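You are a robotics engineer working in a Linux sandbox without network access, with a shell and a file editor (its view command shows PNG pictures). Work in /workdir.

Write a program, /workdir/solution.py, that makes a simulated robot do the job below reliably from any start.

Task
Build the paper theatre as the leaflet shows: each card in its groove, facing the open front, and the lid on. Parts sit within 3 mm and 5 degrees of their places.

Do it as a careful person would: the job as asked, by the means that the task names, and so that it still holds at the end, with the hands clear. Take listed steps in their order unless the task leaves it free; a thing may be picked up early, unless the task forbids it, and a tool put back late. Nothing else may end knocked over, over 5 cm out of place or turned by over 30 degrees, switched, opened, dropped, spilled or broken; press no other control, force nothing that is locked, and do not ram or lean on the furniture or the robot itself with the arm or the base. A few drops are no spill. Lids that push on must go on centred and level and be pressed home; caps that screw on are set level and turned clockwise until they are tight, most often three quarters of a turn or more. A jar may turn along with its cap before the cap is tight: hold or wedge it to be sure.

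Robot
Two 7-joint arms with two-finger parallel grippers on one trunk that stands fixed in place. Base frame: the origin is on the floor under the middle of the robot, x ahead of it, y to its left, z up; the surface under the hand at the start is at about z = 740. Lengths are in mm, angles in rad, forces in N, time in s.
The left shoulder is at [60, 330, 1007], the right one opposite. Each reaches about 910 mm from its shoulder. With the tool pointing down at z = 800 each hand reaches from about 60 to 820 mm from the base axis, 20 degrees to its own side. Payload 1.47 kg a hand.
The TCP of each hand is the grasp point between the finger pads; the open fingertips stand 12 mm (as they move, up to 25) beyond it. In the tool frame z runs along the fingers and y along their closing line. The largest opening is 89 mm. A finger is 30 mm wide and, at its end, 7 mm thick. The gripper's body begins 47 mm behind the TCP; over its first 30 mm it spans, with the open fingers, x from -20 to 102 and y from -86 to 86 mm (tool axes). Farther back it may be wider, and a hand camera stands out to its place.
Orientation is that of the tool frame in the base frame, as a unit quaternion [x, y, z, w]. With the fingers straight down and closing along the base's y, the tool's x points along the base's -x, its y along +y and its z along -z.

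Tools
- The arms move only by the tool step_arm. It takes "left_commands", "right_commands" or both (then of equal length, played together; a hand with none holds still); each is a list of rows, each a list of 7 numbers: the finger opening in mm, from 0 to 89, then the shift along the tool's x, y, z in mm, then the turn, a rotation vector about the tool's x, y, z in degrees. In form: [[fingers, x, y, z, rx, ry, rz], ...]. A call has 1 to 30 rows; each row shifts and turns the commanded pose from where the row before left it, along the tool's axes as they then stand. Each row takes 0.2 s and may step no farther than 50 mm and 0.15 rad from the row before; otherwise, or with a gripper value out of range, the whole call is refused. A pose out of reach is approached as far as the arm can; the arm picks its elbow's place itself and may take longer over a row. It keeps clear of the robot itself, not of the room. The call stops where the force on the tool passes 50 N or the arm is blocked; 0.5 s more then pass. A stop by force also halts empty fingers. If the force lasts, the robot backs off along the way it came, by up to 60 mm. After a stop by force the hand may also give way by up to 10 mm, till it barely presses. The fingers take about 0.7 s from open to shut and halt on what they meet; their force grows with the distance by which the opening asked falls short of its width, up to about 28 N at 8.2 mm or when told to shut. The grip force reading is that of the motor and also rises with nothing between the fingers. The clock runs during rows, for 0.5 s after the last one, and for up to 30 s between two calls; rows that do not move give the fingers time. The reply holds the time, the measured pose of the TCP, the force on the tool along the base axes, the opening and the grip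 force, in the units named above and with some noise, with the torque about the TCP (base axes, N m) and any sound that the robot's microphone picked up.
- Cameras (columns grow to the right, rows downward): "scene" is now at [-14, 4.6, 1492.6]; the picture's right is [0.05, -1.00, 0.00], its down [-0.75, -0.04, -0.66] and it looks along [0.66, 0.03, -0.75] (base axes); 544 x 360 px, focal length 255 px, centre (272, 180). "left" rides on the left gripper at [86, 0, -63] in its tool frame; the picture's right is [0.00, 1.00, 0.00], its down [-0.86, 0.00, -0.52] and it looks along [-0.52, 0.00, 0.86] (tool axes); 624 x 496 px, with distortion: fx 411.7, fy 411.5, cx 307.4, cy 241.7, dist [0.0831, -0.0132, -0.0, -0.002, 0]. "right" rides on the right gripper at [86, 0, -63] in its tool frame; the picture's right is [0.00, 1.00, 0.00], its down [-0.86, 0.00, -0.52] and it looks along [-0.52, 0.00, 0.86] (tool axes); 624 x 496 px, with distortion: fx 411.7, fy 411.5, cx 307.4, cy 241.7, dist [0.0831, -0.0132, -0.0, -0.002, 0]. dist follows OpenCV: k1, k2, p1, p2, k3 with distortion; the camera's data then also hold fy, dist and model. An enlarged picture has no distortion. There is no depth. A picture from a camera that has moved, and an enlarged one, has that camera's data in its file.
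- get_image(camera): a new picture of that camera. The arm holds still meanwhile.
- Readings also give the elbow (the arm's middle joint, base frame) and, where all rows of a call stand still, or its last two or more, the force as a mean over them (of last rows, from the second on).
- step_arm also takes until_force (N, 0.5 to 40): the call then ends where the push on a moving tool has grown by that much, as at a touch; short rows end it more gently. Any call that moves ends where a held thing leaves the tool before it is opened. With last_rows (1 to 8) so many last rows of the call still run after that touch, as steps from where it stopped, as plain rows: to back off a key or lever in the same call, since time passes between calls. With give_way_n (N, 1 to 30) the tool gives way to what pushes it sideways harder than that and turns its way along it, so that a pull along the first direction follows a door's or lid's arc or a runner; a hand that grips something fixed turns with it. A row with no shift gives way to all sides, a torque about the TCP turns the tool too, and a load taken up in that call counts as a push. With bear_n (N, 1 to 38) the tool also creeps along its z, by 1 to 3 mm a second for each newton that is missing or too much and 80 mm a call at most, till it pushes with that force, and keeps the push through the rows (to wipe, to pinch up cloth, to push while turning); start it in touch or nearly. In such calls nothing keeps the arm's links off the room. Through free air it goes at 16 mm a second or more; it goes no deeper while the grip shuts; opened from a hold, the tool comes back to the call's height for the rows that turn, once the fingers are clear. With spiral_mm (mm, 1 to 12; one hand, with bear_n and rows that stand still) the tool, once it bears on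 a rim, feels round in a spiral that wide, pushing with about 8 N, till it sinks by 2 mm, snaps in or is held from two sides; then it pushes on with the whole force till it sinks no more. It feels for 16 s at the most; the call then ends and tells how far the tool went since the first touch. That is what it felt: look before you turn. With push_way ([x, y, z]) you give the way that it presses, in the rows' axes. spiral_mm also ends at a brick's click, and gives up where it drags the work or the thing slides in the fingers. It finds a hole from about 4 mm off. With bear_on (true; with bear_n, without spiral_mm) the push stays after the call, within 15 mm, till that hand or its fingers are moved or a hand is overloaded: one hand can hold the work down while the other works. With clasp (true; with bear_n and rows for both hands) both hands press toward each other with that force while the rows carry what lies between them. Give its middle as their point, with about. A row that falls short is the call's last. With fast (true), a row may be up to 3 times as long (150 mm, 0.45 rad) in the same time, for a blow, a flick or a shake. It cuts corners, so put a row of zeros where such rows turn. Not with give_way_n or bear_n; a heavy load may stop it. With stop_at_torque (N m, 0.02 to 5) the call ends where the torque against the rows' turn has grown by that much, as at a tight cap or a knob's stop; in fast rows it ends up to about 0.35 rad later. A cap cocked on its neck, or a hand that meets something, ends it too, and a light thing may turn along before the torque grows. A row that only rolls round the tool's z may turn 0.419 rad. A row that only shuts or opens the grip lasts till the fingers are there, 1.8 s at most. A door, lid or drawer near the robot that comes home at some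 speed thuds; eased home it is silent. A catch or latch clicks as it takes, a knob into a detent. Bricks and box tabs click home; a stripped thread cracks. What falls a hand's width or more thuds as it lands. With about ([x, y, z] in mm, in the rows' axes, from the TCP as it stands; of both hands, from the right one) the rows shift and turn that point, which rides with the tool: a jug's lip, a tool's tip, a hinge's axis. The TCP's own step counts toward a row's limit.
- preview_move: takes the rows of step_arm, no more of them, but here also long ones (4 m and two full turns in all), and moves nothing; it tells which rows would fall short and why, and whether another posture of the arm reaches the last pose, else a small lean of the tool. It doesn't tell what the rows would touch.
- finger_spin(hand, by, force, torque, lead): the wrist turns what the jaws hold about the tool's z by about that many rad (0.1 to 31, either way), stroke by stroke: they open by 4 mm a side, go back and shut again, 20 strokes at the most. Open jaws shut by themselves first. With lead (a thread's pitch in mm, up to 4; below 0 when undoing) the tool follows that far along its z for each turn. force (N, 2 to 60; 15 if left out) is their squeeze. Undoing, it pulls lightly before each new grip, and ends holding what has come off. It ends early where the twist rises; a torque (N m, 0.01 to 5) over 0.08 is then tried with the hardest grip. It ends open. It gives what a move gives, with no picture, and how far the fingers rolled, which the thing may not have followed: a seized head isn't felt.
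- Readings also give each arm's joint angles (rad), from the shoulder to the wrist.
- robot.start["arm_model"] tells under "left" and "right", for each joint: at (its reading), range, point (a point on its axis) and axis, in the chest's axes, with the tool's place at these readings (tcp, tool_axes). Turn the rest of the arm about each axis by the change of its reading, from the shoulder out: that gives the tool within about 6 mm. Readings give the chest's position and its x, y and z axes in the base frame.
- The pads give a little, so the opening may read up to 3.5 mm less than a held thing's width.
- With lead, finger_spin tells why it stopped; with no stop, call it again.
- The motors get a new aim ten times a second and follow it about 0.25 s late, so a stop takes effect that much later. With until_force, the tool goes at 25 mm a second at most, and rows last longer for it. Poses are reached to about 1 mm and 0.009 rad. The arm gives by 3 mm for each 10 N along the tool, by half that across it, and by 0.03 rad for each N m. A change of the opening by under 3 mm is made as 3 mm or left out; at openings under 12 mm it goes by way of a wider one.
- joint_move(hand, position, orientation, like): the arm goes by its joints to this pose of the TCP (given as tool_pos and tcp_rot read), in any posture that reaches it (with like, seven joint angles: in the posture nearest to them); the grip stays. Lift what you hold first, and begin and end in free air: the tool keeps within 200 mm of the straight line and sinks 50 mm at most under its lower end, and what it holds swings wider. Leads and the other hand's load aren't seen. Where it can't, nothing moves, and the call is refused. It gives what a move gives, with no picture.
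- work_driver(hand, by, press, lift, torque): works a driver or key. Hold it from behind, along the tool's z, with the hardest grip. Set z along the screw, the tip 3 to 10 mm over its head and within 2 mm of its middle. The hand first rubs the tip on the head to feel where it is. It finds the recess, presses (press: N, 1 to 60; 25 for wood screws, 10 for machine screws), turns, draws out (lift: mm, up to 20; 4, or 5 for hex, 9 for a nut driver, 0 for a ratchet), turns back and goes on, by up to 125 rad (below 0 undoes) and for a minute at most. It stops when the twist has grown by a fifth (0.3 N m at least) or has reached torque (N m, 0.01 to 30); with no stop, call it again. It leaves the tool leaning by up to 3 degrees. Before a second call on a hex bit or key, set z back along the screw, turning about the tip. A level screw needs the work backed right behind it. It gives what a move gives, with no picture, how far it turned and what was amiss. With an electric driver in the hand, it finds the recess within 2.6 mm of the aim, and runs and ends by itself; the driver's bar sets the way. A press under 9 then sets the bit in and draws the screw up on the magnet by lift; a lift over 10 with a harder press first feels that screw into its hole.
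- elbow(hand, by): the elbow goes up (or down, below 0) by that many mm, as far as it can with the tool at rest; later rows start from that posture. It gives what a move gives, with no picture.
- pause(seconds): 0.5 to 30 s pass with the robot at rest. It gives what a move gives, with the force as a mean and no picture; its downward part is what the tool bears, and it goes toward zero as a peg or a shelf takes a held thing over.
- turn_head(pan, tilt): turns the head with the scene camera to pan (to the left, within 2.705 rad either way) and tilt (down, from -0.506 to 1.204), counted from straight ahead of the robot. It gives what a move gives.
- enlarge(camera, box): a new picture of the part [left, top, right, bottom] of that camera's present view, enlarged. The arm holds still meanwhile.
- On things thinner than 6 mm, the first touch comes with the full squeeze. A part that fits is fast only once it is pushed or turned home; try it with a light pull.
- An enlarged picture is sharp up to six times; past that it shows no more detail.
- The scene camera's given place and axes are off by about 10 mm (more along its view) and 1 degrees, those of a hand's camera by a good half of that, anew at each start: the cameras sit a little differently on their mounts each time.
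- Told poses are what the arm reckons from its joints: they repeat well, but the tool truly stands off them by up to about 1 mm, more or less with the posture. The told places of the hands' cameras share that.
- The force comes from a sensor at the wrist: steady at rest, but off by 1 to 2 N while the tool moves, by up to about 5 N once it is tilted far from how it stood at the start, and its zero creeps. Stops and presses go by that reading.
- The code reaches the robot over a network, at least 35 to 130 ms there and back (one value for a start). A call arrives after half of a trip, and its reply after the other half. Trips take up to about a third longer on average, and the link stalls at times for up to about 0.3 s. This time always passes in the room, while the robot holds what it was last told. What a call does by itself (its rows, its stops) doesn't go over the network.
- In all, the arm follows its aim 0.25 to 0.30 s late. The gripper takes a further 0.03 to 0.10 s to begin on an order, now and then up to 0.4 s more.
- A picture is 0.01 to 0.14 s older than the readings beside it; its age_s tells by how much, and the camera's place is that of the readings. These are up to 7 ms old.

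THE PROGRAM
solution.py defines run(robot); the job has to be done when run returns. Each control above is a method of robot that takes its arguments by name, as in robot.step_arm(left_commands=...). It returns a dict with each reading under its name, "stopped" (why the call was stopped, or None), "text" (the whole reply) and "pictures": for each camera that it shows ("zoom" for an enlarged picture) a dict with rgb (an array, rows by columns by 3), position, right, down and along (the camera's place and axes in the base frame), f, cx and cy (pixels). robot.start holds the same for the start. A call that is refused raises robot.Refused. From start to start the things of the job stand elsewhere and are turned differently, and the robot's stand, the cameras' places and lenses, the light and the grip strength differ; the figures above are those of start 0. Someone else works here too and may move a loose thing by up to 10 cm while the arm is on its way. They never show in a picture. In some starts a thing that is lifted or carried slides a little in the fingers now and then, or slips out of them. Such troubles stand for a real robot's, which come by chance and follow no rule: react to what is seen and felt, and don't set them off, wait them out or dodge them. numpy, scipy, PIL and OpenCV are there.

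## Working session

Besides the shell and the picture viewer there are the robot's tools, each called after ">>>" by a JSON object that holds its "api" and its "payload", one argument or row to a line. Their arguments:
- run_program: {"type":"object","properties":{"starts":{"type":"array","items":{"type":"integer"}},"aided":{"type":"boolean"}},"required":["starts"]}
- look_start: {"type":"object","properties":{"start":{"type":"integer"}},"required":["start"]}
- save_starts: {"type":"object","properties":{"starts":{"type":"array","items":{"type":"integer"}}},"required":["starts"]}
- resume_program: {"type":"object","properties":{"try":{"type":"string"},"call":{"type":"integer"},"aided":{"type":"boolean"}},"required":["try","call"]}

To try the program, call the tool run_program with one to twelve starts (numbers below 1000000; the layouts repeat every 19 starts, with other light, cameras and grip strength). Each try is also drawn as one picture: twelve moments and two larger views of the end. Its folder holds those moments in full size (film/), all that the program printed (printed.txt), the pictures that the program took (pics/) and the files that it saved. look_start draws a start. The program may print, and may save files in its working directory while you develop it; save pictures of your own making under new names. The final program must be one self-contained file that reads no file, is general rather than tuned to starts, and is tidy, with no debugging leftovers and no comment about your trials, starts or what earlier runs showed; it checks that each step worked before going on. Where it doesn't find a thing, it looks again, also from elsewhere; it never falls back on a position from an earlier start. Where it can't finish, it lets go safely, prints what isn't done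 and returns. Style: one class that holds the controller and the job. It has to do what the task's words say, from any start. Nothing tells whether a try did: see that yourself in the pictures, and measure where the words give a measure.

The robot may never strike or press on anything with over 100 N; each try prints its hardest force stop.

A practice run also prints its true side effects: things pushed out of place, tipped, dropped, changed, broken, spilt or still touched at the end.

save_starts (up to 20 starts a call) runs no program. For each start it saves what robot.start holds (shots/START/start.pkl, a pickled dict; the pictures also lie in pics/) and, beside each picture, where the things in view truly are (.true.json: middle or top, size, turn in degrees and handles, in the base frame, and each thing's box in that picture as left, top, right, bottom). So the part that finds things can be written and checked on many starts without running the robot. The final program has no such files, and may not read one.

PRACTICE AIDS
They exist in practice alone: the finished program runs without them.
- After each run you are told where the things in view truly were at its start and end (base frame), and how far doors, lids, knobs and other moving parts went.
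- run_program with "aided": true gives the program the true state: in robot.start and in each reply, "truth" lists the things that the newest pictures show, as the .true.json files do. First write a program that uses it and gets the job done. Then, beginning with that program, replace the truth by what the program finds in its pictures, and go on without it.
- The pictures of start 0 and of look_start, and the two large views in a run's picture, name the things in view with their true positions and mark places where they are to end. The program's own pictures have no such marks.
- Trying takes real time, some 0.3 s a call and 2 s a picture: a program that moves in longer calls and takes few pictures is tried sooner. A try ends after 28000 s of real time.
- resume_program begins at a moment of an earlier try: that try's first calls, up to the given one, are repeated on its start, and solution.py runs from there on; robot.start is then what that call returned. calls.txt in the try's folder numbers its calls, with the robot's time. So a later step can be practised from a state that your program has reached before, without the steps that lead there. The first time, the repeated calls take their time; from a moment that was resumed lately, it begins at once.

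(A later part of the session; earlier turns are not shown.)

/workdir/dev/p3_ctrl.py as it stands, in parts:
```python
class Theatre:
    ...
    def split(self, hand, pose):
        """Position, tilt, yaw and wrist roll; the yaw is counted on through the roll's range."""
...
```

>>> {"api": "run_program", "payload": {
  "starts": [343,344,345,346,347,348,349,350,351,352,353,354]
}}

```text
start 343: the program ran to its end; ended at 977 s after 458 calls; force stops 0; side effects: none; picture: runs/074_start343/film.png
truly, at the start (base frame, mm): theatre case middle [598.0, 101.0, 791.0], turned -139.0 degrees; sky card middle [670.0, -292.0, 791.0], turned -90.0 degrees; mountain card middle [576.0, 284.0, 791.0], turned -84.0 degrees; pine card middle [642.0, 431.0, 791.0], turned -84.0 degrees; cottage card middle [575.0, -296.0, 791.0], turned -90.0 degrees; orchard card middle [488.0, 416.0, 791.0], turned -84.0 degrees; fence card middle [621.0, -157.0, 791.0], turned -90.0 degrees; arch card middle [734.0, 300.0, 791.0], turned -84.0 degrees; theatre lid middle [478.0, -165.0, 763.0], turned -90.0 degrees; paper theatre parts board middle [557.0, -221.0, 749.0], turned -90.0 degrees; paper theatre parts board middle [611.0, 358.0, 749.0], turned -84.0 degrees
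truly, at the end (base frame, mm): theatre case middle [435.0, 74.0, 791.0], turned -99.0 degrees; sky card middle [476.0, 67.0, 797.0], turned -99.0 degrees; mountain card middle [462.0, 69.0, 797.0], turned -99.0 degrees; pine card middle [447.0, 72.0, 797.0], turned -99.0 degrees; cottage card middle [433.0, 75.0, 797.0], turned -99.0 degrees; orchard card middle [418.0, 77.0, 797.0], turned -99.0 degrees; fence card middle [403.0, 79.0, 797.0], turned -99.0 degrees; arch card middle [389.0, 82.0, 797.0], turned -99.0 degrees; theatre lid middle [436.0, 74.0, 852.0], turned -99.0 degrees; paper theatre parts board middle [611.0, 358.0, 749.0], turned -84.0 degrees; paper theatre parts board middle [557.0, -221.0, 749.0], turned -90.0 degrees
Trying again, as the sky slipped out of the fingers.
Trying again, as the fence slipped out of the fingers.
Trying again, as the arch slipped out of the fingers.
The theatre is built.

start 344: the program ran to its end; ended at 799 s after 347 calls; force stops 0; side effects: theatre mountain on the floor; picture: runs/074_start344/film.png
truly, at the start (base frame, mm): theatre case middle [648.0, 136.0, 791.0], turned -84.0 degrees; sky card middle [747.0, -169.0, 791.0], turned -81.0 degrees; mountain card middle [609.0, 393.0, 791.0], turned -83.0 degrees; pine card middle [672.0, 542.0, 791.0], turned -83.0 degrees; cottage card middle [654.0, -188.0, 791.0], turned -81.0 degrees; orchard card middle [519.0, 523.0, 791.0], turned -83.0 degrees; fence card middle [678.0, -43.0, 791.0], turned -81.0 degrees; arch card middle [766.0, 412.0, 791.0], turned -83.0 degrees; theatre lid middle [550.0, -83.0, 763.0], turned -173.0 degrees; paper theatre parts board middle [624.0, -117.0, 749.0], turned -81.0 degrees
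truly, at the end (base frame, mm): theatre case middle [441.0, 101.0, 791.0], turned -90.0 degrees; sky card middle [483.0, 101.0, 797.0], turned -90.0 degrees; pine card middle [672.0, 542.0, 791.0], turned -83.0 degrees; cottage card middle [653.0, -188.0, 791.0], turned -82.0 degrees; orchard card middle [518.0, 523.0, 791.0], turned -83.0 degrees; fence card middle [677.0, -43.0, 791.0], turned -82.0 degrees; arch card middle [767.0, 412.0, 791.0], turned -83.0 degrees; theatre lid middle [550.0, -83.0, 763.0], turned -174.0 degrees; paper theatre parts board middle [642.0, 467.0, 749.0], turned -83.0 degrees
Trying again, as the mountain slipped out of the fingers.
Given up, as the mountain card was not found. Not in place: mountain, pine, cottage, orchard, fence, arch, lid.

start 345: the program ran to its end; ended at 1363 s after 600 calls; force stops 0; side effects: none; picture: runs/074_start345/film.png
truly, at the start (base frame, mm): theatre case middle [615.0, 77.0, 791.0], turned -67.0 degrees; sky card middle [676.0, -263.0, 791.0], turned -92.0 degrees; mountain card middle [580.0, 294.0, 791.0], turned -88.0 degrees; pine card middle [654.0, 437.0, 791.0], turned -88.0 degrees; cottage card middle [581.0, -264.0, 791.0], turned -92.0 degrees; orchard card middle [499.0, 431.0, 791.0], turned -88.0 degrees; fence card middle [631.0, -126.0, 791.0], turned -92.0 degrees; arch card middle [738.0, 300.0, 791.0], turned -88.0 degrees; theatre lid middle [487.0, -130.0, 763.0], turned -92.0 degrees; paper theatre parts board middle [618.0, 365.0, 749.0], turned -88.0 degrees; paper theatre parts board middle [565.0, -188.0, 749.0], turned -92.0 degrees
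truly, at the end (base frame, mm): theatre case middle [448.0, 61.0, 791.0], turned -92.0 degrees; sky card middle [490.0, 60.0, 797.0], turned -92.0 degrees; mountain card middle [475.0, 60.0, 797.0], turned -92.0 degrees; pine card middle [460.0, 60.0, 797.0], turned -92.0 degrees; cottage card middle [445.0, 60.0, 797.0], turned -92.0 degrees; orchard card middle [430.0, 61.0, 797.0], turned -92.0 degrees; fence card middle [415.0, 62.0, 797.0], turned -92.0 degrees; arch card middle [401.0, 63.0, 797.0], turned -92.0 degrees; theatre lid middle [449.0, 61.0, 852.0], turned -92.0 degrees; paper theatre parts board middle [618.0, 365.0, 749.0], turned -88.0 degrees; paper theatre parts board middle [565.0, -188.0, 749.0], turned -92.0 degrees
Trying again, as the cottage slipped out of the fingers.
Trying again, as the fence slipped out of the fingers.
Trying again, as the arch slipped out of the fingers.
The theatre is built.

start 346: the program ran to its end; ended at 1684 s after 725 calls; force stops 0; side effects: none; picture: runs/074_start346/film.png
truly, at the start (base frame, mm): theatre case middle [640.0, 72.0, 791.0], turned 116.0 degrees; sky card middle [693.0, -284.0, 791.0], turned -97.0 degrees; mountain card middle [571.0, 312.0, 791.0], turned -92.0 degrees; pine card middle [657.0, 449.0, 791.0], turned -92.0 degrees; cottage card middle [598.0, -277.0, 791.0], turned -97.0 degrees; orchard card middle [502.0, 456.0, 791.0], turned -92.0 degrees; fence card middle [660.0, -144.0, 791.0], turned -97.0 degrees; arch card middle [729.0, 306.0, 791.0], turned -92.0 degrees; theatre lid middle [516.0, -136.0, 763.0], turned -97.0 degrees; paper theatre parts board middle [589.0, -200.0, 749.0], turned -97.0 degrees; paper theatre parts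 board middle [616.0, 381.0, 749.0], turned -92.0 degrees
truly, at the end (base frame, mm): theatre case middle [440.0, 50.0, 791.0], turned -89.0 degrees; sky card middle [482.0, 50.0, 797.0], turned -90.0 degrees; mountain card middle [467.0, 51.0, 797.0], turned -89.0 degrees; pine card middle [452.0, 51.0, 797.0], turned -89.0 degrees; cottage card middle [437.0, 50.0, 797.0], turned -89.0 degrees; orchard card middle [422.0, 50.0, 797.0], turned -90.0 degrees; fence card middle [407.0, 50.0, 797.0], turned -90.0 degrees; arch card middle [709.0, 315.0, 747.0], turned -93.0 degrees; theatre lid middle [516.0, -136.0, 763.0], turned -97.0 degrees; paper theatre parts board middle [616.0, 380.0, 749.0], turned -92.0 degrees; paper theatre parts board middle [588.0, -201.0, 749.0], turned -97.0 degrees
Trying again, as the sky slipped out of the fingers.
Trying again, as the orchard slipped out of the fingers.
Trying again, as the arch slipped out of the fingers.
Given up, as the arch card was not found. Not in place: arch, lid.

start 347: the program ran to its end; ended at 1182 s after 529 calls; force stops 0; side effects: none; picture: runs/074_start347/film.png
truly, at the start (base frame, mm): theatre case middle [712.0, 101.0, 791.0], turned 119.0 degrees; sky card middle [825.0, -277.0, 791.0], turned -83.0 degrees; mountain card middle [660.0, 319.0, 791.0], turned -93.0 degrees; pine card middle [747.0, 455.0, 791.0], turned -93.0 degrees; cottage card middle [732.0, -294.0, 791.0], turned -83.0 degrees; orchard card middle [592.0, 463.0, 791.0], turned -93.0 degrees; fence card middle [758.0, -150.0, 791.0], turned -83.0 degrees; arch card middle [818.0, 311.0, 791.0], turned -93.0 degrees; theatre lid middle [617.0, -178.0, 763.0], turned -83.0 degrees
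truly, at the end (base frame, mm): theatre case middle [448.0, 29.0, 791.0], turned -89.0 degrees; sky card middle [489.0, 30.0, 797.0], turned -89.0 degrees; mountain card middle [475.0, 29.0, 797.0], turned -89.0 degrees; pine card middle [459.0, 29.0, 797.0], turned -89.0 degrees; cottage card middle [445.0, 29.0, 797.0], turned -89.0 degrees; orchard card middle [430.0, 28.0, 797.0], turned -89.0 degrees; fence card middle [414.0, 28.0, 797.0], turned -89.0 degrees; arch card middle [400.0, 29.0, 797.0], turned -89.0 degrees; theatre lid middle [448.0, 30.0, 852.0], turned -89.0 degrees; paper theatre parts board middle [701.0, 387.0, 749.0], turned -93.0 degrees; paper theatre parts board middle [704.0, -222.0, 749.0], turned -82.0 degrees
Trying again, as the pine slipped out of the fingers.
Trying again, as the cottage slipped out of the fingers.
Trying again, as the orchard slipped out of the fingers.
Trying again, as the arch slipped out of the fingers.
The theatre is built.

start 348: the program ran to its end; ended at 1482 s after 649 calls; force stops 0; side effects: none; picture: runs/074_start348/film.png
truly, at the start (base frame, mm): theatre case middle [608.0, 122.0, 791.0], turned 88.0 degrees; sky card middle [705.0, -291.0, 791.0], turned -90.0 degrees; mountain card middle [563.0, 312.0, 791.0], turned -90.0 degrees; pine card middle [642.0, 453.0, 791.0], turned -90.0 degrees; cottage card middle [610.0, -296.0, 791.0], turned -90.0 degrees; orchard card middle [487.0, 452.0, 791.0], turned -90.0 degrees; fence card middle [656.0, -156.0, 791.0], turned -90.0 degrees; arch card middle [721.0, 313.0, 791.0], turned -90.0 degrees; theatre lid middle [512.0, -166.0, 763.0], turned -90.0 degrees; paper theatre parts board middle [592.0, -221.0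, 749.0], turned -90.0 degrees
truly, at the end (base frame, mm): theatre case middle [450.0, 29.0, 791.0], turned -90.0 degrees; sky card middle [559.0, -290.0, 759.0], turned -125.0 degrees; mountain card middle [563.0, 312.0, 791.0], turned -90.0 degrees; pine card middle [642.0, 453.0, 791.0], turned -90.0 degrees; cottage card middle [566.0, -359.0, 754.0], turned -87.0 degrees; orchard card middle [487.0, 452.0, 791.0], turned -90.0 degrees; fence card middle [657.0, -160.0, 791.0], turned -90.0 degrees; arch card middle [721.0, 313.0, 791.0], turned -90.0 degrees; theatre lid middle [501.0, -243.0, 765.0], turned -125.0 degrees; paper theatre parts board middle [604.0, 382.0, 749.0], turned -90.0 degrees; paper theatre parts board middle [591.0, -225.0, 749.0], turned -90.0 degrees
Trying again, as the sky slipped out of the fingers.
Given up, as the sky card was not found. Not in place: sky, mountain, pine, cottage, orchard, fence, arch, lid.

start 349: the program ran to its end; ended at 2401 s after 1007 calls; force stops 0; side effects: none; picture: runs/074_start349/film.png
truly, at the start (base frame, mm): theatre case middle [649.0, 110.0, 791.0], turned -41.0 degrees; sky card middle [712.0, -306.0, 791.0], turned -101.0 degrees; mountain card middle [615.0, 307.0, 791.0], turned -91.0 degrees; pine card middle [698.0, 445.0, 791.0], turned -91.0 degrees; cottage card middle [618.0, -293.0, 791.0], turned -101.0 degrees; orchard card middle [543.0, 448.0, 791.0], turned -91.0 degrees; fence card middle [690.0, -164.0, 791.0], turned -101.0 degrees; arch card middle [773.0, 303.0, 791.0], turned -91.0 degrees; theatre lid middle [547.0, -146.0, 763.0], turned -101.0 degrees
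truly, at the end (base frame, mm): theatre case middle [451.0, 29.0, 791.0], turned -90.0 degrees; sky card middle [493.0, 28.0, 797.0], turned -90.0 degrees; mountain card middle [477.0, 29.0, 797.0], turned -90.0 degrees; pine card middle [462.0, 29.0, 797.0], turned -90.0 degrees; cottage card middle [448.0, 29.0, 797.0], turned -90.0 degrees; orchard card middle [433.0, 29.0, 797.0], turned -90.0 degrees; fence card middle [417.0, 29.0, 797.0], turned -90.0 degrees; arch card middle [488.0, 228.0, 745.0], turned -87.0 degrees; theatre lid middle [547.0, -146.0, 763.0], turned -101.0 degrees; paper theatre parts board middle [658.0, 376.0, 749.0], turned -91.0 degrees; paper theatre parts board middle [614.0, -215.0, 749.0], turned -101.0 degrees
truly, parts that move: carton right front ear turns from 90 (shut) to 0 (open) degrees: -0 at the start, -0 to -0 on the way, -0 at the end; carton front wall turns from 90 (shut) to 0 (open) degrees: 0 at the start, 0 to 0 on the way, 0 at the end; carton left front ear turns from 90 (shut) to 0 (open) degrees: -0 at the start, -0 to -0 on the way, -0 at the end; carton right outer wall turns from 90 (shut) to 0 (open) degrees: -0 at the start, -0 to -0 on the way, -0 at the end
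Trying again, as the sky slipped out of the fingers.
Trying again, as the orchard slipped out of the fingers.
Trying again, as the arch slipped out of the fingers.
Given up, as time cap. Not in place: arch, lid.
LookupError: time cap

start 350: the program ran to its end; ended at 1191 s after 566 calls; force stops 0; side effects: none; picture: runs/074_start350/film.png
truly, at the start (base frame, mm): theatre case middle [589.0, 114.0, 791.0], turned -29.0 degrees; sky card middle [700.0, -297.0, 791.0], turned -97.0 degrees; mountain card middle [560.0, 286.0, 791.0], turned -88.0 degrees; pine card middle [634.0, 429.0, 791.0], turned -88.0 degrees; cottage card middle [605.0, -289.0, 791.0], turned -97.0 degrees; orchard card middle [480.0, 423.0, 791.0], turned -88.0 degrees; fence card middle [668.0, -156.0, 791.0], turned -97.0 degrees; arch card middle [718.0, 292.0, 791.0], turned -88.0 degrees; theatre lid middle [524.0, -148.0, 763.0], turned -97.0 degrees; paper theatre parts board middle [596.0, -213.0, 749.0], turned -97.0 degrees
truly, at the end (base frame, mm): theatre case middle [449.0, 41.0, 791.0], turned -90.0 degrees; sky card middle [491.0, 41.0, 797.0], turned -90.0 degrees; mountain card middle [477.0, 41.0, 797.0], turned -90.0 degrees; pine card middle [461.0, 41.0, 797.0], turned -90.0 degrees; cottage card middle [446.0, 41.0, 797.0], turned -90.0 degrees; orchard card middle [432.0, 40.0, 797.0], turned -90.0 degrees; fence card middle [416.0, 40.0, 797.0], turned -90.0 degrees; arch card middle [401.0, 40.0, 797.0], turned -90.0 degrees; theatre lid middle [449.0, 41.0, 852.0], turned -90.0 degrees; paper theatre parts board middle [599.0, 358.0, 749.0], turned -87.0 degrees; paper theatre parts board middle [596.0, -213.0, 749.0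], turned -97.0 degrees
Trying again, as the sky slipped out of the fingers.
Trying again, as the mountain slipped out of the fingers.
Trying again, as the pine slipped out of the fingers.
Trying again, as the pine could not be lined up with the case.
The theatre is built.

start 351: the program ran to its end; ended at 1067 s after 474 calls; force stops 0; side effects: none; picture: runs/074_start351/film.png
truly, at the start (base frame, mm): theatre case middle [650.0, 60.0, 791.0], turned 3.0 degrees; sky card middle [702.0, -240.0, 791.0], turned -68.0 degrees; mountain card middle [561.0, 268.0, 791.0], turned -80.0 degrees; pine card middle [615.0, 419.0, 791.0], turned -80.0 degrees; cottage card middle [616.0, -280.0, 791.0], turned -68.0 degrees; orchard card middle [463.0, 392.0, 791.0], turned -80.0 degrees; fence card middle [606.0, -133.0, 791.0], turned -68.0 degrees; arch card middle [717.0, 295.0, 791.0], turned -80.0 degrees; theatre lid middle [468.0, -212.0, 763.0], turned -64.0 degrees; paper theatre parts board middle [571.0, -217.0, 749.0], turned -68.0 degrees; paper theatre parts board middle [589.0, 344.0, 749.0], turned -80.0 degrees
truly, at the end (base frame, mm): theatre case middle [450.0, 50.0, 791.0], turned -92.0 degrees; sky card middle [493.0, 48.0, 797.0], turned -92.0 degrees; mountain card middle [477.0, 49.0, 797.0], turned -92.0 degrees; pine card middle [462.0, 49.0, 797.0], turned -92.0 degrees; cottage card middle [447.0, 49.0, 797.0], turned -92.0 degrees; orchard card middle [432.0, 51.0, 797.0], turned -93.0 degrees; fence card middle [417.0, 51.0, 797.0], turned -92.0 degrees; arch card middle [402.0, 51.0, 797.0], turned -92.0 degrees; theatre lid middle [450.0, 50.0, 852.0], turned -92.0 degrees; paper theatre parts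 board middle [590.0, 344.0, 749.0], turned -80.0 degrees; paper theatre parts board middle [571.0, -219.0, 749.0], turned -68.0 degrees
Trying again, as the cottage slipped out of the fingers.
Trying again, as the fence slipped out of the fingers.
Trying again, as the arch slipped out of the fingers.
The theatre is built.

start 352: the program ran to its end; ended at 1580 s after 655 calls; force stops 0; side effects: none; picture: runs/074_start352/film.png
truly, at the start (base frame, mm): theatre case middle [688.0, 86.0, 791.0], turned 98.0 degrees; sky card middle [729.0, -320.0, 791.0], turned -93.0 degrees; mountain card middle [607.0, 260.0, 791.0], turned -88.0 degrees; pine card middle [682.0, 402.0, 791.0], turned -88.0 degrees; cottage card middle [634.0, -321.0, 791.0], turned -93.0 degrees; orchard card middle [527.0, 397.0, 791.0], turned -88.0 degrees; fence card middle [686.0, -183.0, 791.0], turned -93.0 degrees; arch card middle [765.0, 265.0, 791.0], turned -88.0 degrees; theatre lid middle [522.0, -187.0, 763.0], turned -66.0 degrees; paper theatre parts board middle [646.0, 331.0, 749.0], turned -88.0 degrees; paper theatre parts board middle [619.0, -245.0, 749.0], turned -93.0 degrees
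truly, at the end (base frame, mm): theatre case middle [450.0, 31.0, 791.0], turned -90.0 degrees; sky card middle [491.0, 31.0, 797.0], turned -90.0 degrees; mountain card middle [476.0, 30.0, 797.0], turned -90.0 degrees; pine card middle [462.0, 30.0, 797.0], turned -90.0 degrees; cottage card middle [447.0, 31.0, 797.0], turned -90.0 degrees; orchard card middle [327.0, -3.0, 741.0], turned -72.0 degrees; fence card middle [687.0, -183.0, 791.0], turned -93.0 degrees; arch card middle [765.0, 265.0, 791.0], turned -88.0 degrees; theatre lid middle [523.0, -187.0, 763.0], turned -66.0 degrees; paper theatre parts board middle [646.0, 331.0, 749.0], turned -88.0 degrees; paper theatre parts board middle [619.0, -245.0, 749.0], turned -93.0 degrees
Trying again, as the pine slipped out of the fingers.
Trying again, as the orchard slipped out of the fingers.
Given up, as the orchard card could not be taken up. Not in place: orchard, fence, arch, lid.

start 353: the program ran to its end; ended at 204 s after 90 calls; force stops 0; side effects: none; picture: runs/074_start353/film.png
truly, at the start (base frame, mm): theatre case middle [579.0, 79.0, 791.0], turned -93.0 degrees; sky card middle [722.0, -256.0, 791.0], turned -90.0 degrees; mountain card middle [561.0, 280.0, 791.0], turned -85.0 degrees; pine card middle [628.0, 426.0, 791.0], turned -85.0 degrees; cottage card middle [627.0, -260.0, 791.0], turned -90.0 degrees; orchard card middle [474.0, 413.0, 791.0], turned -85.0 degrees; fence card middle [672.0, -121.0, 791.0], turned -90.0 degrees; arch card middle [718.0, 294.0, 791.0], turned -85.0 degrees; theatre lid middle [529.0, -130.0, 763.0], turned -90.0 degrees; paper theatre parts board middle [608.0, -185.0, 749.0], turned -90.0 degrees
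truly, at the end (base frame, mm): theatre case middle [450.0, 50.0, 791.0], turned -90.0 degrees; sky card middle [517.0, 35.0, 784.0], turned -90.0 degrees; mountain card middle [561.0, 280.0, 791.0], turned -85.0 degrees; pine card middle [628.0, 426.0, 791.0], turned -85.0 degrees; cottage card middle [626.0, -260.0, 791.0], turned -90.0 degrees; orchard card middle [474.0, 413.0, 791.0], turned -85.0 degrees; fence card middle [671.0, -121.0, 791.0], turned -91.0 degrees; arch card middle [718.0, 294.0, 791.0], turned -85.0 degrees; theatre lid middle [528.0, -130.0, 763.0], turned -91.0 degrees; paper theatre parts board middle [596.0, 353.0, 749.0], turned -85.0 degrees; paper theatre parts board middle [607.0, -185.0, 749.0], turned -91.0 degrees
Trying again, as the sky slipped out of the fingers.
Given up, as the sky card could not be taken up. Not in place: sky, mountain, pine, cottage, orchard, fence, arch, lid.

start 354: the program ran to its end; ended at 2402 s after 966 calls; force stops 0; side effects: theatre arch is still touched; picture: runs/074_start354/film.png
truly, at the start (base frame, mm): theatre case middle [606.0, 139.0, 791.0], turned -87.0 degrees; sky card middle [708.0, -189.0, 791.0], turned -89.0 degrees; mountain card middle [571.0, 417.0, 791.0], turned -93.0 degrees; pine card middle [658.0, 553.0, 791.0], turned -93.0 degrees; cottage card middle [613.0, -196.0, 791.0], turned -89.0 degrees; orchard card middle [503.0, 560.0, 791.0], turned -93.0 degrees; fence card middle [655.0, -55.0, 791.0], turned -89.0 degrees; arch card middle [729.0, 409.0, 791.0], turned -93.0 degrees; theatre lid middle [509.0, -51.0, 763.0], turned -104.0 degrees; paper theatre parts board middle [593.0, -121.0, 749.0], turned -89.0 degrees
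truly, at the end (base frame, mm): theatre case middle [420.0, 110.0, 791.0], turned -90.0 degrees; sky card middle [461.0, 109.0, 797.0], turned -90.0 degrees; mountain card middle [447.0, 110.0, 797.0], turned -90.0 degrees; pine card middle [432.0, 110.0, 797.0], turned -90.0 degrees; cottage card middle [417.0, 111.0, 797.0], turned -90.0 degrees; orchard card middle [402.0, 110.0, 797.0], turned -90.0 degrees; fence card middle [387.0, 111.0, 797.0], turned -90.0 degrees; arch card middle [638.0, 326.0, 747.0], turned -97.0 degrees; theatre lid middle [512.0, -48.0, 763.0], turned -104.0 degrees; paper theatre parts board middle [616.0, 485.0, 749.0], turned -93.0 degrees; paper theatre leaflet middle [896.0, 193.0, 873.0], turned -90.0 degrees
Trying again, as the pine slipped out of the fingers.
Trying again, as the fence slipped out of the fingers.
Trying again, as the fence card slipped out of the fingers.
Trying again, as the arch slipped out of the fingers.
Given up, as time cap. Not in place: arch, lid.
LookupError: time cap
```

```bash
cd /workdir/dev; ./sm.sh 074 | cut -c1-900
```

```text
074_start343:
  #60 sky 8/13: (540,-93,18) rd14s+ H seated.
  #191 fence 4/10: (539,-121,16) plan1 D plan2 D D D D D D plan1 D rd10s+ H H seated.
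  #387 arch 14/14: (400,34,133) ld20.0p+ seated. on:1.00
074_start344:
  #78 mountain 6/12: (513,273,4) plan4 D D D D D D D D plan2 D D ld10s-
074_start345:
  #115 cottage 9/12: (411,-105,14) plan1 D D D D D plan3 D D rd10s+ H seated.
  #316 fence 7/10: (448,-53,61) rd20.0p- (391,-119,12) plan1 D D D plan1 D plan1 D plan1 D rd10s+ H H seated.
  #487 arch 11/14: (444,156,54) ld20.0p+ H H seated. on:1.00
074_start346:
  #61 sky 4/13: (651,-232,56) rd20.0p+ seated.
  #163 orchard 5/14: (438,372,5) plan2 D d? D D D D D D d? ld10s+ H H seated.
  #394 arch 3/14: (676,306,14) plan1 D D plan1 D D plan1 D D D plan1 D D plan1 D plan1 D plan1 D D plan1 D
074_start347: (750,455,49) ld20.0p+ seated.
  #172 cottage 7/14: (619,-157,37) rd20.0p+ H seated.
  #231 orchard 11/15: (429,172,0) plan2 D D D ld14s- (319,99,0) plan1 D rd14s- (317,85,1) ld10s- (317,85,1) plan1 D rd14s+ H seated.
  #446 arch 5/16: (703,276,14) ld14s+ H H seated. on:1.00
074_start348:
  #61 sky 6/13: (580,-170,16) plan1 D rd10s- (586,-157,16) plan0 rd7s- (586,-170,15) plan0 ld7s- (586,-170,15) plan0 plan0 plan0 rd7s- (584,-181,15) plan1 D plan0 rd7s- (587,-189,15) plan0 plan0 plan0 rd7s- (587,-189,15) plan0 plan0 plan0 rd7s- (587,-189,15) plan0 plan0 plan0 rd7s- (587,-189,15) plan0 plan0 plan0 rd7s- (587,-189,16) plan0 plan0 plan0 rd7s- (587,-189,15) plan0 plan0 plan0 rd7s- (587,-189,16) plan0 plan0 plan1 D plan0 rd7s- (588,-197,16) plan0 plan0 plan1 D plan0 rd7s- (590,-200,15) plan0 rd7s-
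074_start349:
  #58 sky 7/13: (590,-162,25) rd14s+ seated.
  #162 orchard 9/14: (427,199,1) plan2 D D D ld14s- (267,105,2) plan1 D plan1 D plan1 D plan1 D ld14s+ H seated.
  #368 arch 4/15: (689,272,7) plan6 D D D d? D D D D D plan2 D D D D D D D D D D D D D D D d? D d? D D plan3 D plan1 d? D plan1 D D plan3 D plan1 d? D plan3 D LookupError: time cap
074_start350:
  #58 sky 7/13: (573,-153,24) rd14s+ H H seated.
  #127 mountain 2/10: (515,285,13) ld10s+ H seated.
  #188 pine 4/14: (574,394,7) plan5 D D D D D D D D D D D D ld14s+ seated. on:1.00
074_start351:
  #113 cottage 10/12: (437,-69,51) rd20.0p+ H H seated.
  #204 fence 3/10: (564,-151,14) rd10s+ H seated.
  #263 arch 13/14: (313,110,1) plan4 D D D D D D D D ld10s+ H H seated. on:1.00
074_start352:
  #119 pine 13/14: (481,39,118) ld20.0p+ H seated.
  #202 orchard 6/13: (446,276,0) plan3 D D plan2 D D D plan3 D D D rd14s- (283,-110,-1) plan1 D plan2 D D plan2 D rd10s- (269,-92,-1) D plan2 D rd10s- (268,-72,-1) plan1 D plan1 D plan1 D rd14s- (281,-131,-1) plan1 D plan1 D plan1 D D plan2 D D plan0 plan0 plan0 plan0
074_start353:
  #60 sky 12/13: (516,36,44) plan0 plan0
074_start354:
  #99 pine 16/16:
  #149 fence 7/11: (525,27,18) rd10s+ [#188 the fence card slipped out of the fingers] plan2 D D D plan7 D D D D D D D D D D D D D D ld14s+ H H seated.
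  #521 arch 4/15: (656,383,7) plan6 D D D D D D D plan6 D plan6 D plan5 D D plan6 d? plan6 D D plan6 D D plan5 D plan6 D plan0 plan0 plan6 D D D D D D plan5 D LookupError: time cap
```

```bash
cd /workdir/dev; for s in 344 347 352; do echo == $s; grep -n -B3 -A9 "grasp [lr].*b[19]" ../runs/074_start$s/log.txt | grep -v "refined\|search_views\|find_fallen\|locate\|read_faces\|faces" | cut -c1-210 | head -70; done
```

```text
== 344
163:613.6 #272 grasp left o18 d10 b90.0 <0.00 14.38 54.51 -0.00 175.03 -42.02>
164-621.1 #274 draw_near -> <275.89 528.05 739.41 65.12 -75.39 -75.34>
165-626.2 #276 short -1.48
166-627.6 #278 raised []
167-629.5 #279 grip left 0.00 -> 5.60
168-   STOP #281 step_arm: stopped in row 8 (left hand): the held thing left the tool; the commanded p F [-0.1, -1.5, 1.7] [-0.4, 0.1, 0.1] T [0.13, 0.21, 0.21] [-0.02, -0.06, -0.01] gap 0.0 88.8
169-638.7 #282 pick_up -> False
== 347
199:675.2 #307 grasp left o24 d14 b120.0 <59.09 15.89 45.00 36.72 -84.46 36.72>
200-686.5 #310 draw_near -> <318.45 97.53 740.64 72.82 -63.70 -63.64>
201-   STOP #312 step_arm: stopped in row 8 (left hand): the force on the tool changed by as much as w F [0.4, 1.1, -0.6] [0.7, -0.1, -0.1] T [-0.05, 0.06, 0.05] [0.0, 0.09, 0.0] gap 23.7 88.9
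202-691.3 #313 short 13.00
203-693.1 #314 pick_up -> False
207-705.5 #320 grasp None
208-705.5 #320 next_stroke -> None
--
218:744.0 #336 grasp right o24 d14 b120.0 <-59.09 15.89 36.00 36.72 84.46 -36.72>
219-749.8 #338 draw_near -> <317.24 89.59 740.67 72.73 -63.54 -63.60>
220-754.9 #340 short -2.39
221-756.3 #342 raised []
222-758.1 #343 grip right 0.00 -> 17.20
223-761.4 #345 grip right 35.20 -> 35.60
224-763.3 #346 pick_up -> False
228:781.4 #354 grasp left o18 d10 b120.0 <64.01 16.77 45.00 36.72 -84.46 36.72>
229-793.3 #357 draw_near -> <317.40 83.84 740.62 73.38 -62.84 -62.75>
230-   STOP #359 step_arm: stopped in row 8 (left hand): the force on the tool changed by as much as w F [-0.2, 1.2, -0.6] [0.8, -0.2, -0.1] T [-0.01, 0.04, 0.04] [0.01, 0.13, 0.01] gap 17.7 35.6
231-798.1 #360 short 11.00
232-800.0 #361 pick_up -> False
236-812.0 #367 grasp None
237-812.0 #367 next_stroke -> None
--
247:851.5 #383 grasp right o24 d14 b120.0 <-60.48 15.91 36.00 32.85 85.58 -32.85>
248-857.2 #385 draw_near -> <321.97 65.32 740.77 73.27 -62.64 -62.66>
249-862.5 #387 short -0.49
250-864.1 #389 raised []
251-865.9 #390 grip right 0.00 -> 10.90
252-875.4 #392 pick_up -> True
--
304:1013.2 #460 grasp left o18 d14 b90.0 <60.00 12.57 50.94 -0.00 175.03 -42.02>
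305-1020.2 #462 draw_near -> <702.96 275.70 752.85 57.72 -69.96 -80.92>
306-1025.2 #464 short -2.44
307-1026.6 #466 raised []
308-1028.4 #467 grip left 0.00 -> 7.30
309-1037.7 #469 pick_up -> True
== 352
224:781.6 #346 grasp right o24 d14 b120.0 <-60.48 15.91 45.00 32.85 85.58 -32.85>
225-791.2 #349 draw_near -> <281.25 -108.20 740.25 73.88 -62.21 -62.29>
226-796.2 #351 short -2.05
227-797.7 #353 raised []
228-799.5 #354 grip right 0.00 -> 15.70
229-802.7 #356 grip right 33.70 -> 33.30
230-804.5 #357 pick_up -> False
--
277:965.7 #427 grasp right o18 d10 b120.0 <65.46 16.35 -27.00 32.85 -85.58 32.85>
278-975.0 #430 draw_near -> <268.01 -90.57 740.37 63.86 77.00 77.67>
279-980.0 #432 short -2.01
280-981.4 #434 raised []
281-983.1 #435 grip right 0.00 -> 12.50
282-985.9 #437 grip right 30.50 -> 30.10
283-987.7 #438 pick_up -> False
--
307:1066.5 #472 grasp right o18 d10 b120.0 <64.01 16.77 -27.00 36.72 -84.46 36.72>
308-1076.0 #475 draw_near -> <267.12 -72.85 740.25 64.37 76.37 77.04>
309-1080.9 #477 short -2.45
310-1082.3 #479 raised []
311-1084.0 #480 grip right 0.00 -> 16.30
312-1087.5 #482 grip right 34.30 -> 34.40
313-1089.3 #483 pick_up -> False
--
351:1238.4 #538 grasp right o24 d14 b120.0 <60.48 15.91 -36.00 32.85 -85.58 32.85>
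352-1250.2 #540 draw_near -> <277.88 -129.25 739.01 63.61 77.05 77.05>
353-1255.1 #542 short -1.11
354-1256.5 #544 raised []
355-1258.2 #545 grip right 0.00 -> 14.40
356-1261.7 #547 grip right 32.40 -> 32.80
357-1263.5 #548 pick_up -> False
```

```bash
cd /workdir/dev; for s in 346 349 354; do echo == $s; awk '/INJECT arch/{f=1} f' ../runs/074_start$s/log.txt | grep "find_fallen\|plan_route\|touched\|true\|RAISED" | python3 -c "
import sys,re
import numpy as np
from scipy.spatial.transform import Rotation as R
o=''
for l in sys.stdin:
    w=l.split()
    if w[2]=='find_fallen':
        v=[float(x) for x in l[l.index('<')+1:l.index('>')].split()]; m=R.from_rotvec(np.radians(v[3:])).as_matrix()
        o+=f'\n{w[1]} ({v[0]:.0f},{v[1]:.0f},{v[2]-740:.0f}) yaw {np.degrees(np.arctan2(m[1,0],m[0,0]))%180:.0f} tilt {np.degrees(np.arccos(m[2,1])):.0f}'
    elif w[2]=='plan_route': o+=' plan '+re.sub(r' [0-9.]+\]',']',re.sub(r'\.\d\d','',' '.join(w[4:])))
    else: o+=' '+' '.join(w[2:])
print(o)
"; done
```

```text
== 346
== 349
== 354Traceback (most recent call last):
  File "<string>", line 9, in <module>
    v=[float(x) for x in l[l.index('<')+1:l.index('>')].split()]; m=R.from_rotvec(np.radians(v[3:])).as_matrix()
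                                                                    ~~~~~~~~~~~~~^^^^^^^^^^^^^^^^^^^
  File "scipy/spatial/transform/_rotation.pyx", line 1280, in scipy.spatial.transform._rotation.Rotation.from_rotvec
ValueError: Expected `rot_vec` to have shape (3,) or (N, 3), got (0,)
Traceback (most recent call last):
  File "<string>", line 9, in <module>
    v=[float(x) for x in l[l.index('<')+1:l.index('>')].split()]; m=R.from_rotvec(np.radians(v[3:])).as_matrix()
                                                                    ~~~~~~~~~~~~~^^^^^^^^^^^^^^^^^^^
  File "scipy/spatial/transform/_rotation.pyx", line 1280, in scipy.spatial.transform._rotation.Rotation.from_rotvec
ValueError: Expected `rot_vec` to have shape (3,) or (N, 3), got (0,)
Traceback (most recent call last):
  File "<string>", line 9, in <module>
    v=[float(x) for x in l[l.index('<')+1:l.index('>')].split()]; m=R.from_rotvec(np.radians(v[3:])).as_matrix()
                                                                    ~~~~~~~~~~~~~^^^^^^^^^^^^^^^^^^^
  File "scipy/spatial/transform/_rotation.pyx", line 1280, in scipy.spatial.transform._rotation.Rotation.from_rotvec
ValueError: Expected `rot_vec` to have shape (3,) or (N, 3), got (0,)
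```

View /workdir/runs/074_start354/film.png

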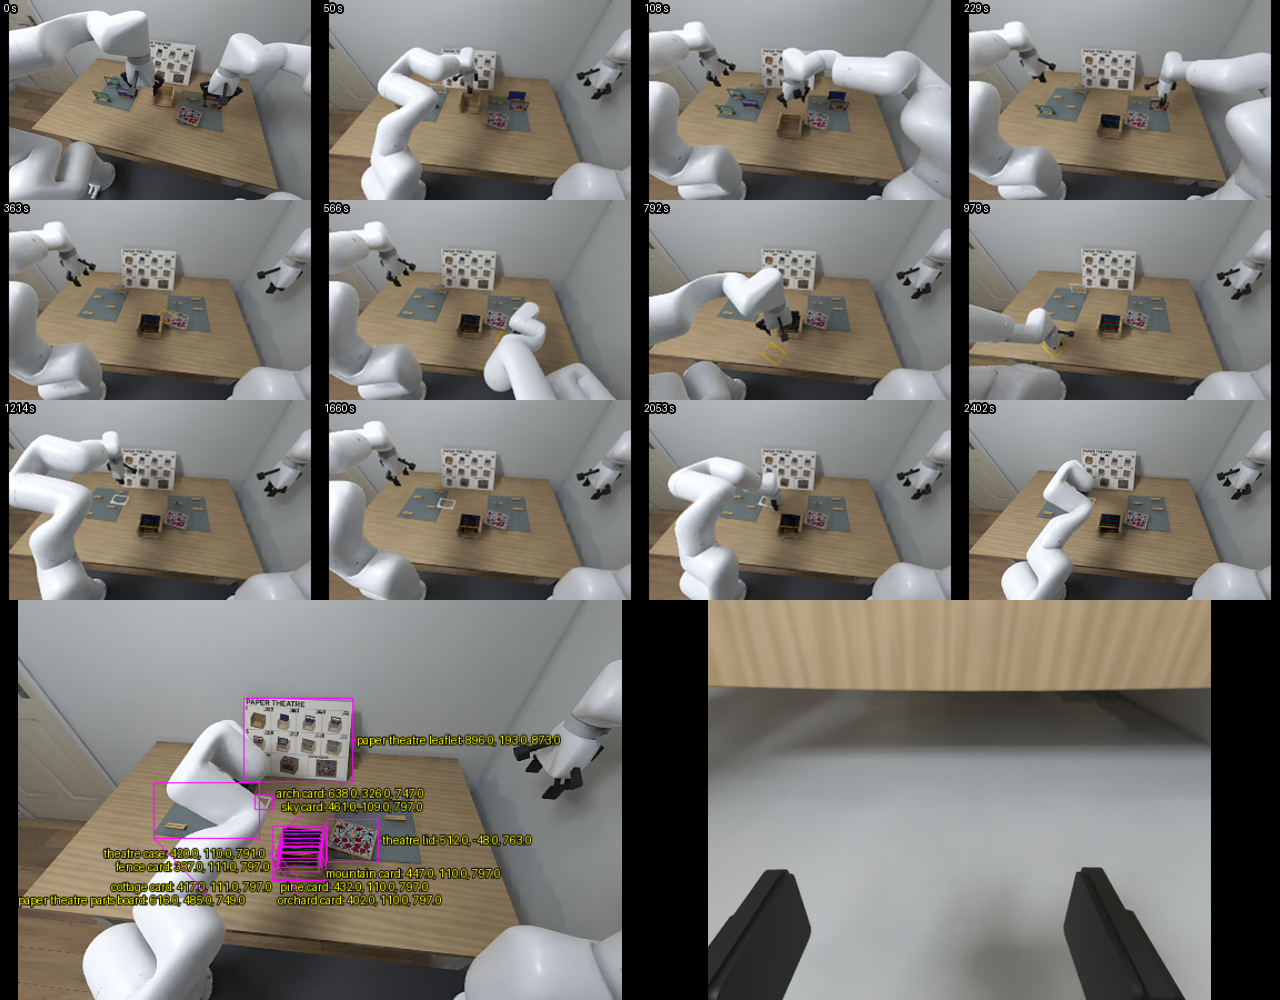

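```bash
cd /workdir/dev; cat > tr.py <<'P'
import sys,re,glob
import numpy as np
from scipy.spatial.transform import Rotation as R
d=glob.glob(f'/workdir/runs/{sys.argv[1]}*')[0]; on=False; o=''; n=0
for l in open(d+'/log.txt'):
    w=l.split()
    if len(w)<3: continue
    if w[2]=='INJECT': on=w[3]==sys.argv[2]
    if not on: continue
    if w[2]=='find_fallen' and '<' in l:
        v=[float(x) for x in l[l.rindex('<')+1:l.rindex('>')].split()]; m=R.from_rotvec(np.radians(v[3:])).as_matrix()
        o+=f'\n{w[1]} ({v[0]:.0f},{v[1]:.0f},{v[2]-740:.0f}) y{np.degrees(np.arctan2(m[1,0],m[0,0]))%180:.0f} t{np.degrees(np.arccos(m[2,1])):.0f}'
    elif w[2]=='plan_route': o+=' plan '+re.sub(r' [0-9.]+\]',']',re.sub(r'\.\d\d','',' '.join(w[4:])))
    elif w[2]=='next_stroke' and w[4]!='None':
        a,b=[[float(x) for x in s.split()[:3]] for s in re.findall(r'<([^>]*)>',l.split('->')[1])]
        o+=f' {w[4][1]}@({a[0]:.0f},{a[1]:.0f})+({b[0]-a[0]:.0f},{b[1]-a[1]:.0f})'
    elif w[2] in ('touched','RAISED','pick_up','short','grip'): o+=' '+' '.join(w[2:])
    elif w[2]=='grasp' and w[3]!='None': o+=' '+' '.join(w[3:7])
print(o)
P
for s in 346 349 354; do python3 tr.py 074_start$s arch | cut -c1-170; done
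```

```text
#407 (676,306,14) y88 t8 plan [[682 289]] l@(638,353)+(6,-17) touched True -1.48
#421 (680,300,14) y87 t8 l@(640,324)+(4,-11) touched True -1.03
#435 (682,296,14) y87 t8 plan [[694 294]] l@(647,241)+(12,-1) touched True -0.54
#448 (683,294,14) y88 t9 l@(653,352)+(12,-0) touched True -0.52
#461 (690,294,14) y88 t8 plan [[698 284]] l@(676,350)+(8,-9) touched True -1.05
#475 (691,293,14) y88 t8 l@(650,295)+(8,-9) touched True -0.88
#489 (692,292,14) y87 t8 l@(651,271)+(8,-9) touched True -0.23
#503 (694,291,14) y88 t8 plan [[702 281]] l@(655,315)+(8,-9) touched True -1.08
#517 (695,291,14) y88 t8 l@(656,337)+(8,-9) touched True -0.34
#531 (697,290,14) y89 t8 plan [[697 302]] l@(738,312)+(0,12) touched True -2.98
#545 (697,302,14) y88 t8 plan [[697 314]] l@(679,247)+(0,12) touched True -1.68
#573 (699,306,14) y88 t8 plan [[711 305]] l@(665,251)+(12,-0) touched True -0.21
#586 (700,306,7) y88 t0 l@(669,363)+(12,-0) touched True -2.10
#599 (706,304,7) y87 t0 plan [[707 316]] l@(664,284)+(1,12) touched True -1.56

#381 (689,272,7) y88 t0 plan [[686 182] [566 185] [452 188] [332 192] [263 126] [262 102]] l@(658,329)+(-2,-90) touched True -1.00
#396 (697,201,5) y100 t4 l@(739,151)+(-118,-21) touched True -1.59
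#425 (693,201,5) y101 t4 l@(720,149)+(-118,-23) touched True -1.56
#447 (690,200,6) y102 t4 l@(710,262)+(-117,-25) touched False -3.12
#458 (690,200,6) y102 t4 l@(701,146)+(-117,-25) touched True -1.81
#486 (686,200,6) y103 t4 l@(682,142)+(-117,-26) touched True -1.39
#508 (684,200,6) y103 t3 l@(665,138)+(-111,-26) touched True -1.28
#530 (682,199,5) y104 t4 l@(733,166)+(-111,-27) touched True -1.66
#558 (680,196,6) y103 t4 l@(650,143)+(-111,-25) touched True -1.48
#580 (680,196,5) y103 t3 plan [[597 177] [521 225]] l@(684,254)+(-82,-18) touched True -2.54
#600 (605,177,5) y103 t3 l@(634,126)+(-82,50) touched True -1.39
#614 (579,174,4) y96 t3 l@(617,122)+(-60,49) touched True -0.87
#628 (572,179,5) y95 t3 l@(618,139)+(-51,42) touched True -0.90
#641 (572,179,5) y96 t3 l@(594,125)+(-51,42) touched True -1.06
#654 (559,179,4) y91 t3 l@(576,123)+(-43,42) touched True -0.52
#667 (549,183,5) y89 t3 l@(507,139)+(-17,45) touched True -1.01
#681 (549,185,4) y89 t3 l@(588,139)+(-33,35) touched True -0.57
#694 (548,185,5) y89 t3 l@(547,129)+(-33,35) touched True -0.62
#707 (548,186,5) y89 t3 l@(530,131)+(-33,35) touched True -0.68
#720 (547,187,5) y89 t3 l@(562,130)+(-33,35) touched True -0.81
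#733 (545,187,5) y88 t3 l@(580,241)+(-15,39) touched True -1.53
#746 (537,221,6) y92 t4 l@(572,167)+(-17,6) touched True -0.71
#759 (537,221,6) y92 t4 l@(555,166)+(-17,6) touched True -1.05
#772 (536,221,6) y92 t4 l@(538,166)+(-11,4) touched True -0.76
#785 (533,222,6) y92 t4 l@(564,279)+(-11,4) touched True -4.18
#797 (533,222,6) y92 t4 l@(519,165)+(-11,4) touched True -1.20
#810 (533,223,6) y92 t4 l@(547,279)+(-11,4) touched False -4.21
#821 (532,222,6) y92 t4 l@(501,165)+(-11,4) touched True -0.91
#834 (532,222,6) y92 t4 l@(530,278)+(-11,4) touched True -2.53
#847 (521,227,6) y92 t4 plan [[417 179] [327 175] [262 105]] l@(482,181)+(-104,-48) touched True -1.36
#876 (520,227,6) y93 t3 plan [[498 216]] r@(545,294)+(-22,-10) touched False -3.67
#901 (520,226,6) y92 t3 l@(560,250)+(-22,-10) touched True -2.42
#914 (499,217,5) y92 t3 plan [[507 239]] l@(459,171)+(8,22) touched True -0.51
#928 (502,223,6) y92 t3 l@(542,247)+(6,17) touched True -2.33
#942 (508,239,6) y93 t4 plan [[399 186] [291 135] [263 103]] l@(470,192)+(-108,-52) touched True -1.49
#965 (508,239,6) y93 t3 plan [[486 228]] r@(532,306)+(-22,-10) touched False -3.75
#987 (508,238,6) y93 t4 l@(548,262)+(-22,-10) touched True -3.01
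#1000 (487,229,6) y93 t4 plan [[378 177] [275 129] [265 100]] l@(448,182)+(-108,-51) touched True -1.87

#556 (656,383,7) y84 t0 plan [[603 288] [490 300] [415 394] [309 451] [234 545] [216 547]] l@(662,439)+(-52,-95) touched True -0.61
#572 (628,326,6) y89 t4 l@(669,281)+(-17,-38) touched True 0.34
#586 (629,326,6) y89 t4 l@(587,282)+(-17,-38) touched True 0.66
#600 (629,326,6) y89 t4 l@(644,270)+(-17,-38) touched True -0.39
#614 (628,326,6) y89 t4 l@(627,270)+(-17,-38) touched True -0.52
#628 (629,325,6) y89 t4 l@(611,270)+(-17,-38) touched True -0.06
#642 (629,325,6) y89 t4 r@(592,267)+(-30,-29) touched True -1.33
#660 (629,325,6) y89 t4 plan [[617 320] [497 323] [414 410] [310 456] [243 525] [213 603]] l@(670,347)+(-11,-4) touched True -0.89
#677 (622,323,6) y87 t4 plan [[586 291] [467 296] [386 385] [305 474] [224 563] [213 559]] r@(567,288)+(-36,-32) touched True -1.86
#709 (623,323,6) y87 t4 plan [[560 300] [440 306] [359 395] [319 508] [216 556]] l@(584,370)+(-62,-22) touched True 0.48
#724 (623,323,6) y87 t4 l@(666,366)+(-62,-23) touched True -2.07
#737 (621,322,6) y85 t4 plan [[604 290] [484 299] [410 386] [309 438] [274 546] [220 551]] r@(639,254)+(-16,-32) touched False -2.57
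#775 (620,322,6) y86 t4 plan [[638 320] [524 283] [404 292] [326 383] [291 492] [213 583]] l@(581,347)+(18,-1) touched True -0.50
#790 (636,320,6) y85 t4 l@(664,262)+(-114,-37) touched True -0.21
#812 (635,320,6) y85 t4 plan [[646 314] [532 324] [412 333] [335 424] [298 539] [212 582]] r@(622,256)+(11,-5) touched True -2.24
#834 (636,320,6) y85 t4 l@(680,362)+(11,-5) touched True -1.97
#848 (644,317,6) y84 t4 plan [[540 286] [434 344] [329 401] [297 510] [218 553]] l@(680,268)+(-104,-31) touched True -0.37
#862 (642,317,6) y84 t4 plan [[639 328] [524 294] [459 374] [354 431] [282 519] [219 554]] l@(604,344)+(-3,12) touched True -0.77
#876 (640,327,6) y84 t4 plan [] plan []
#883 (640,327,6) y84 t4 plan [[588 286] [469 298] [393 392] [318 485] [246 574] [215 591]] l@(676,279)+(-51,-41) touched True -0.19
#896 (640,327,6) y84 t4 l@(650,270)+(-51,-41) touched True -0.18
#909 (639,327,6) y84 t4 l@(633,271)+(-52,-41) touched True -0.23
#922 (639,327,6) y84 t4 l@(666,268)+(-51,-41) touched True 0.67
#935 (639,326,6) y84 t4 l@(616,273)+(-52,-41) touched True -0.29
#948 (639,326,6) y84 t4 l@(593,286)+(-52,-41) touched True 0.07
#961 (638,326,6) y84 t4 plan [[569 306] [449 319] [374 413] [300 506] [225 600]] l@(684,366)+(-69,-20) touched True -2.12
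```

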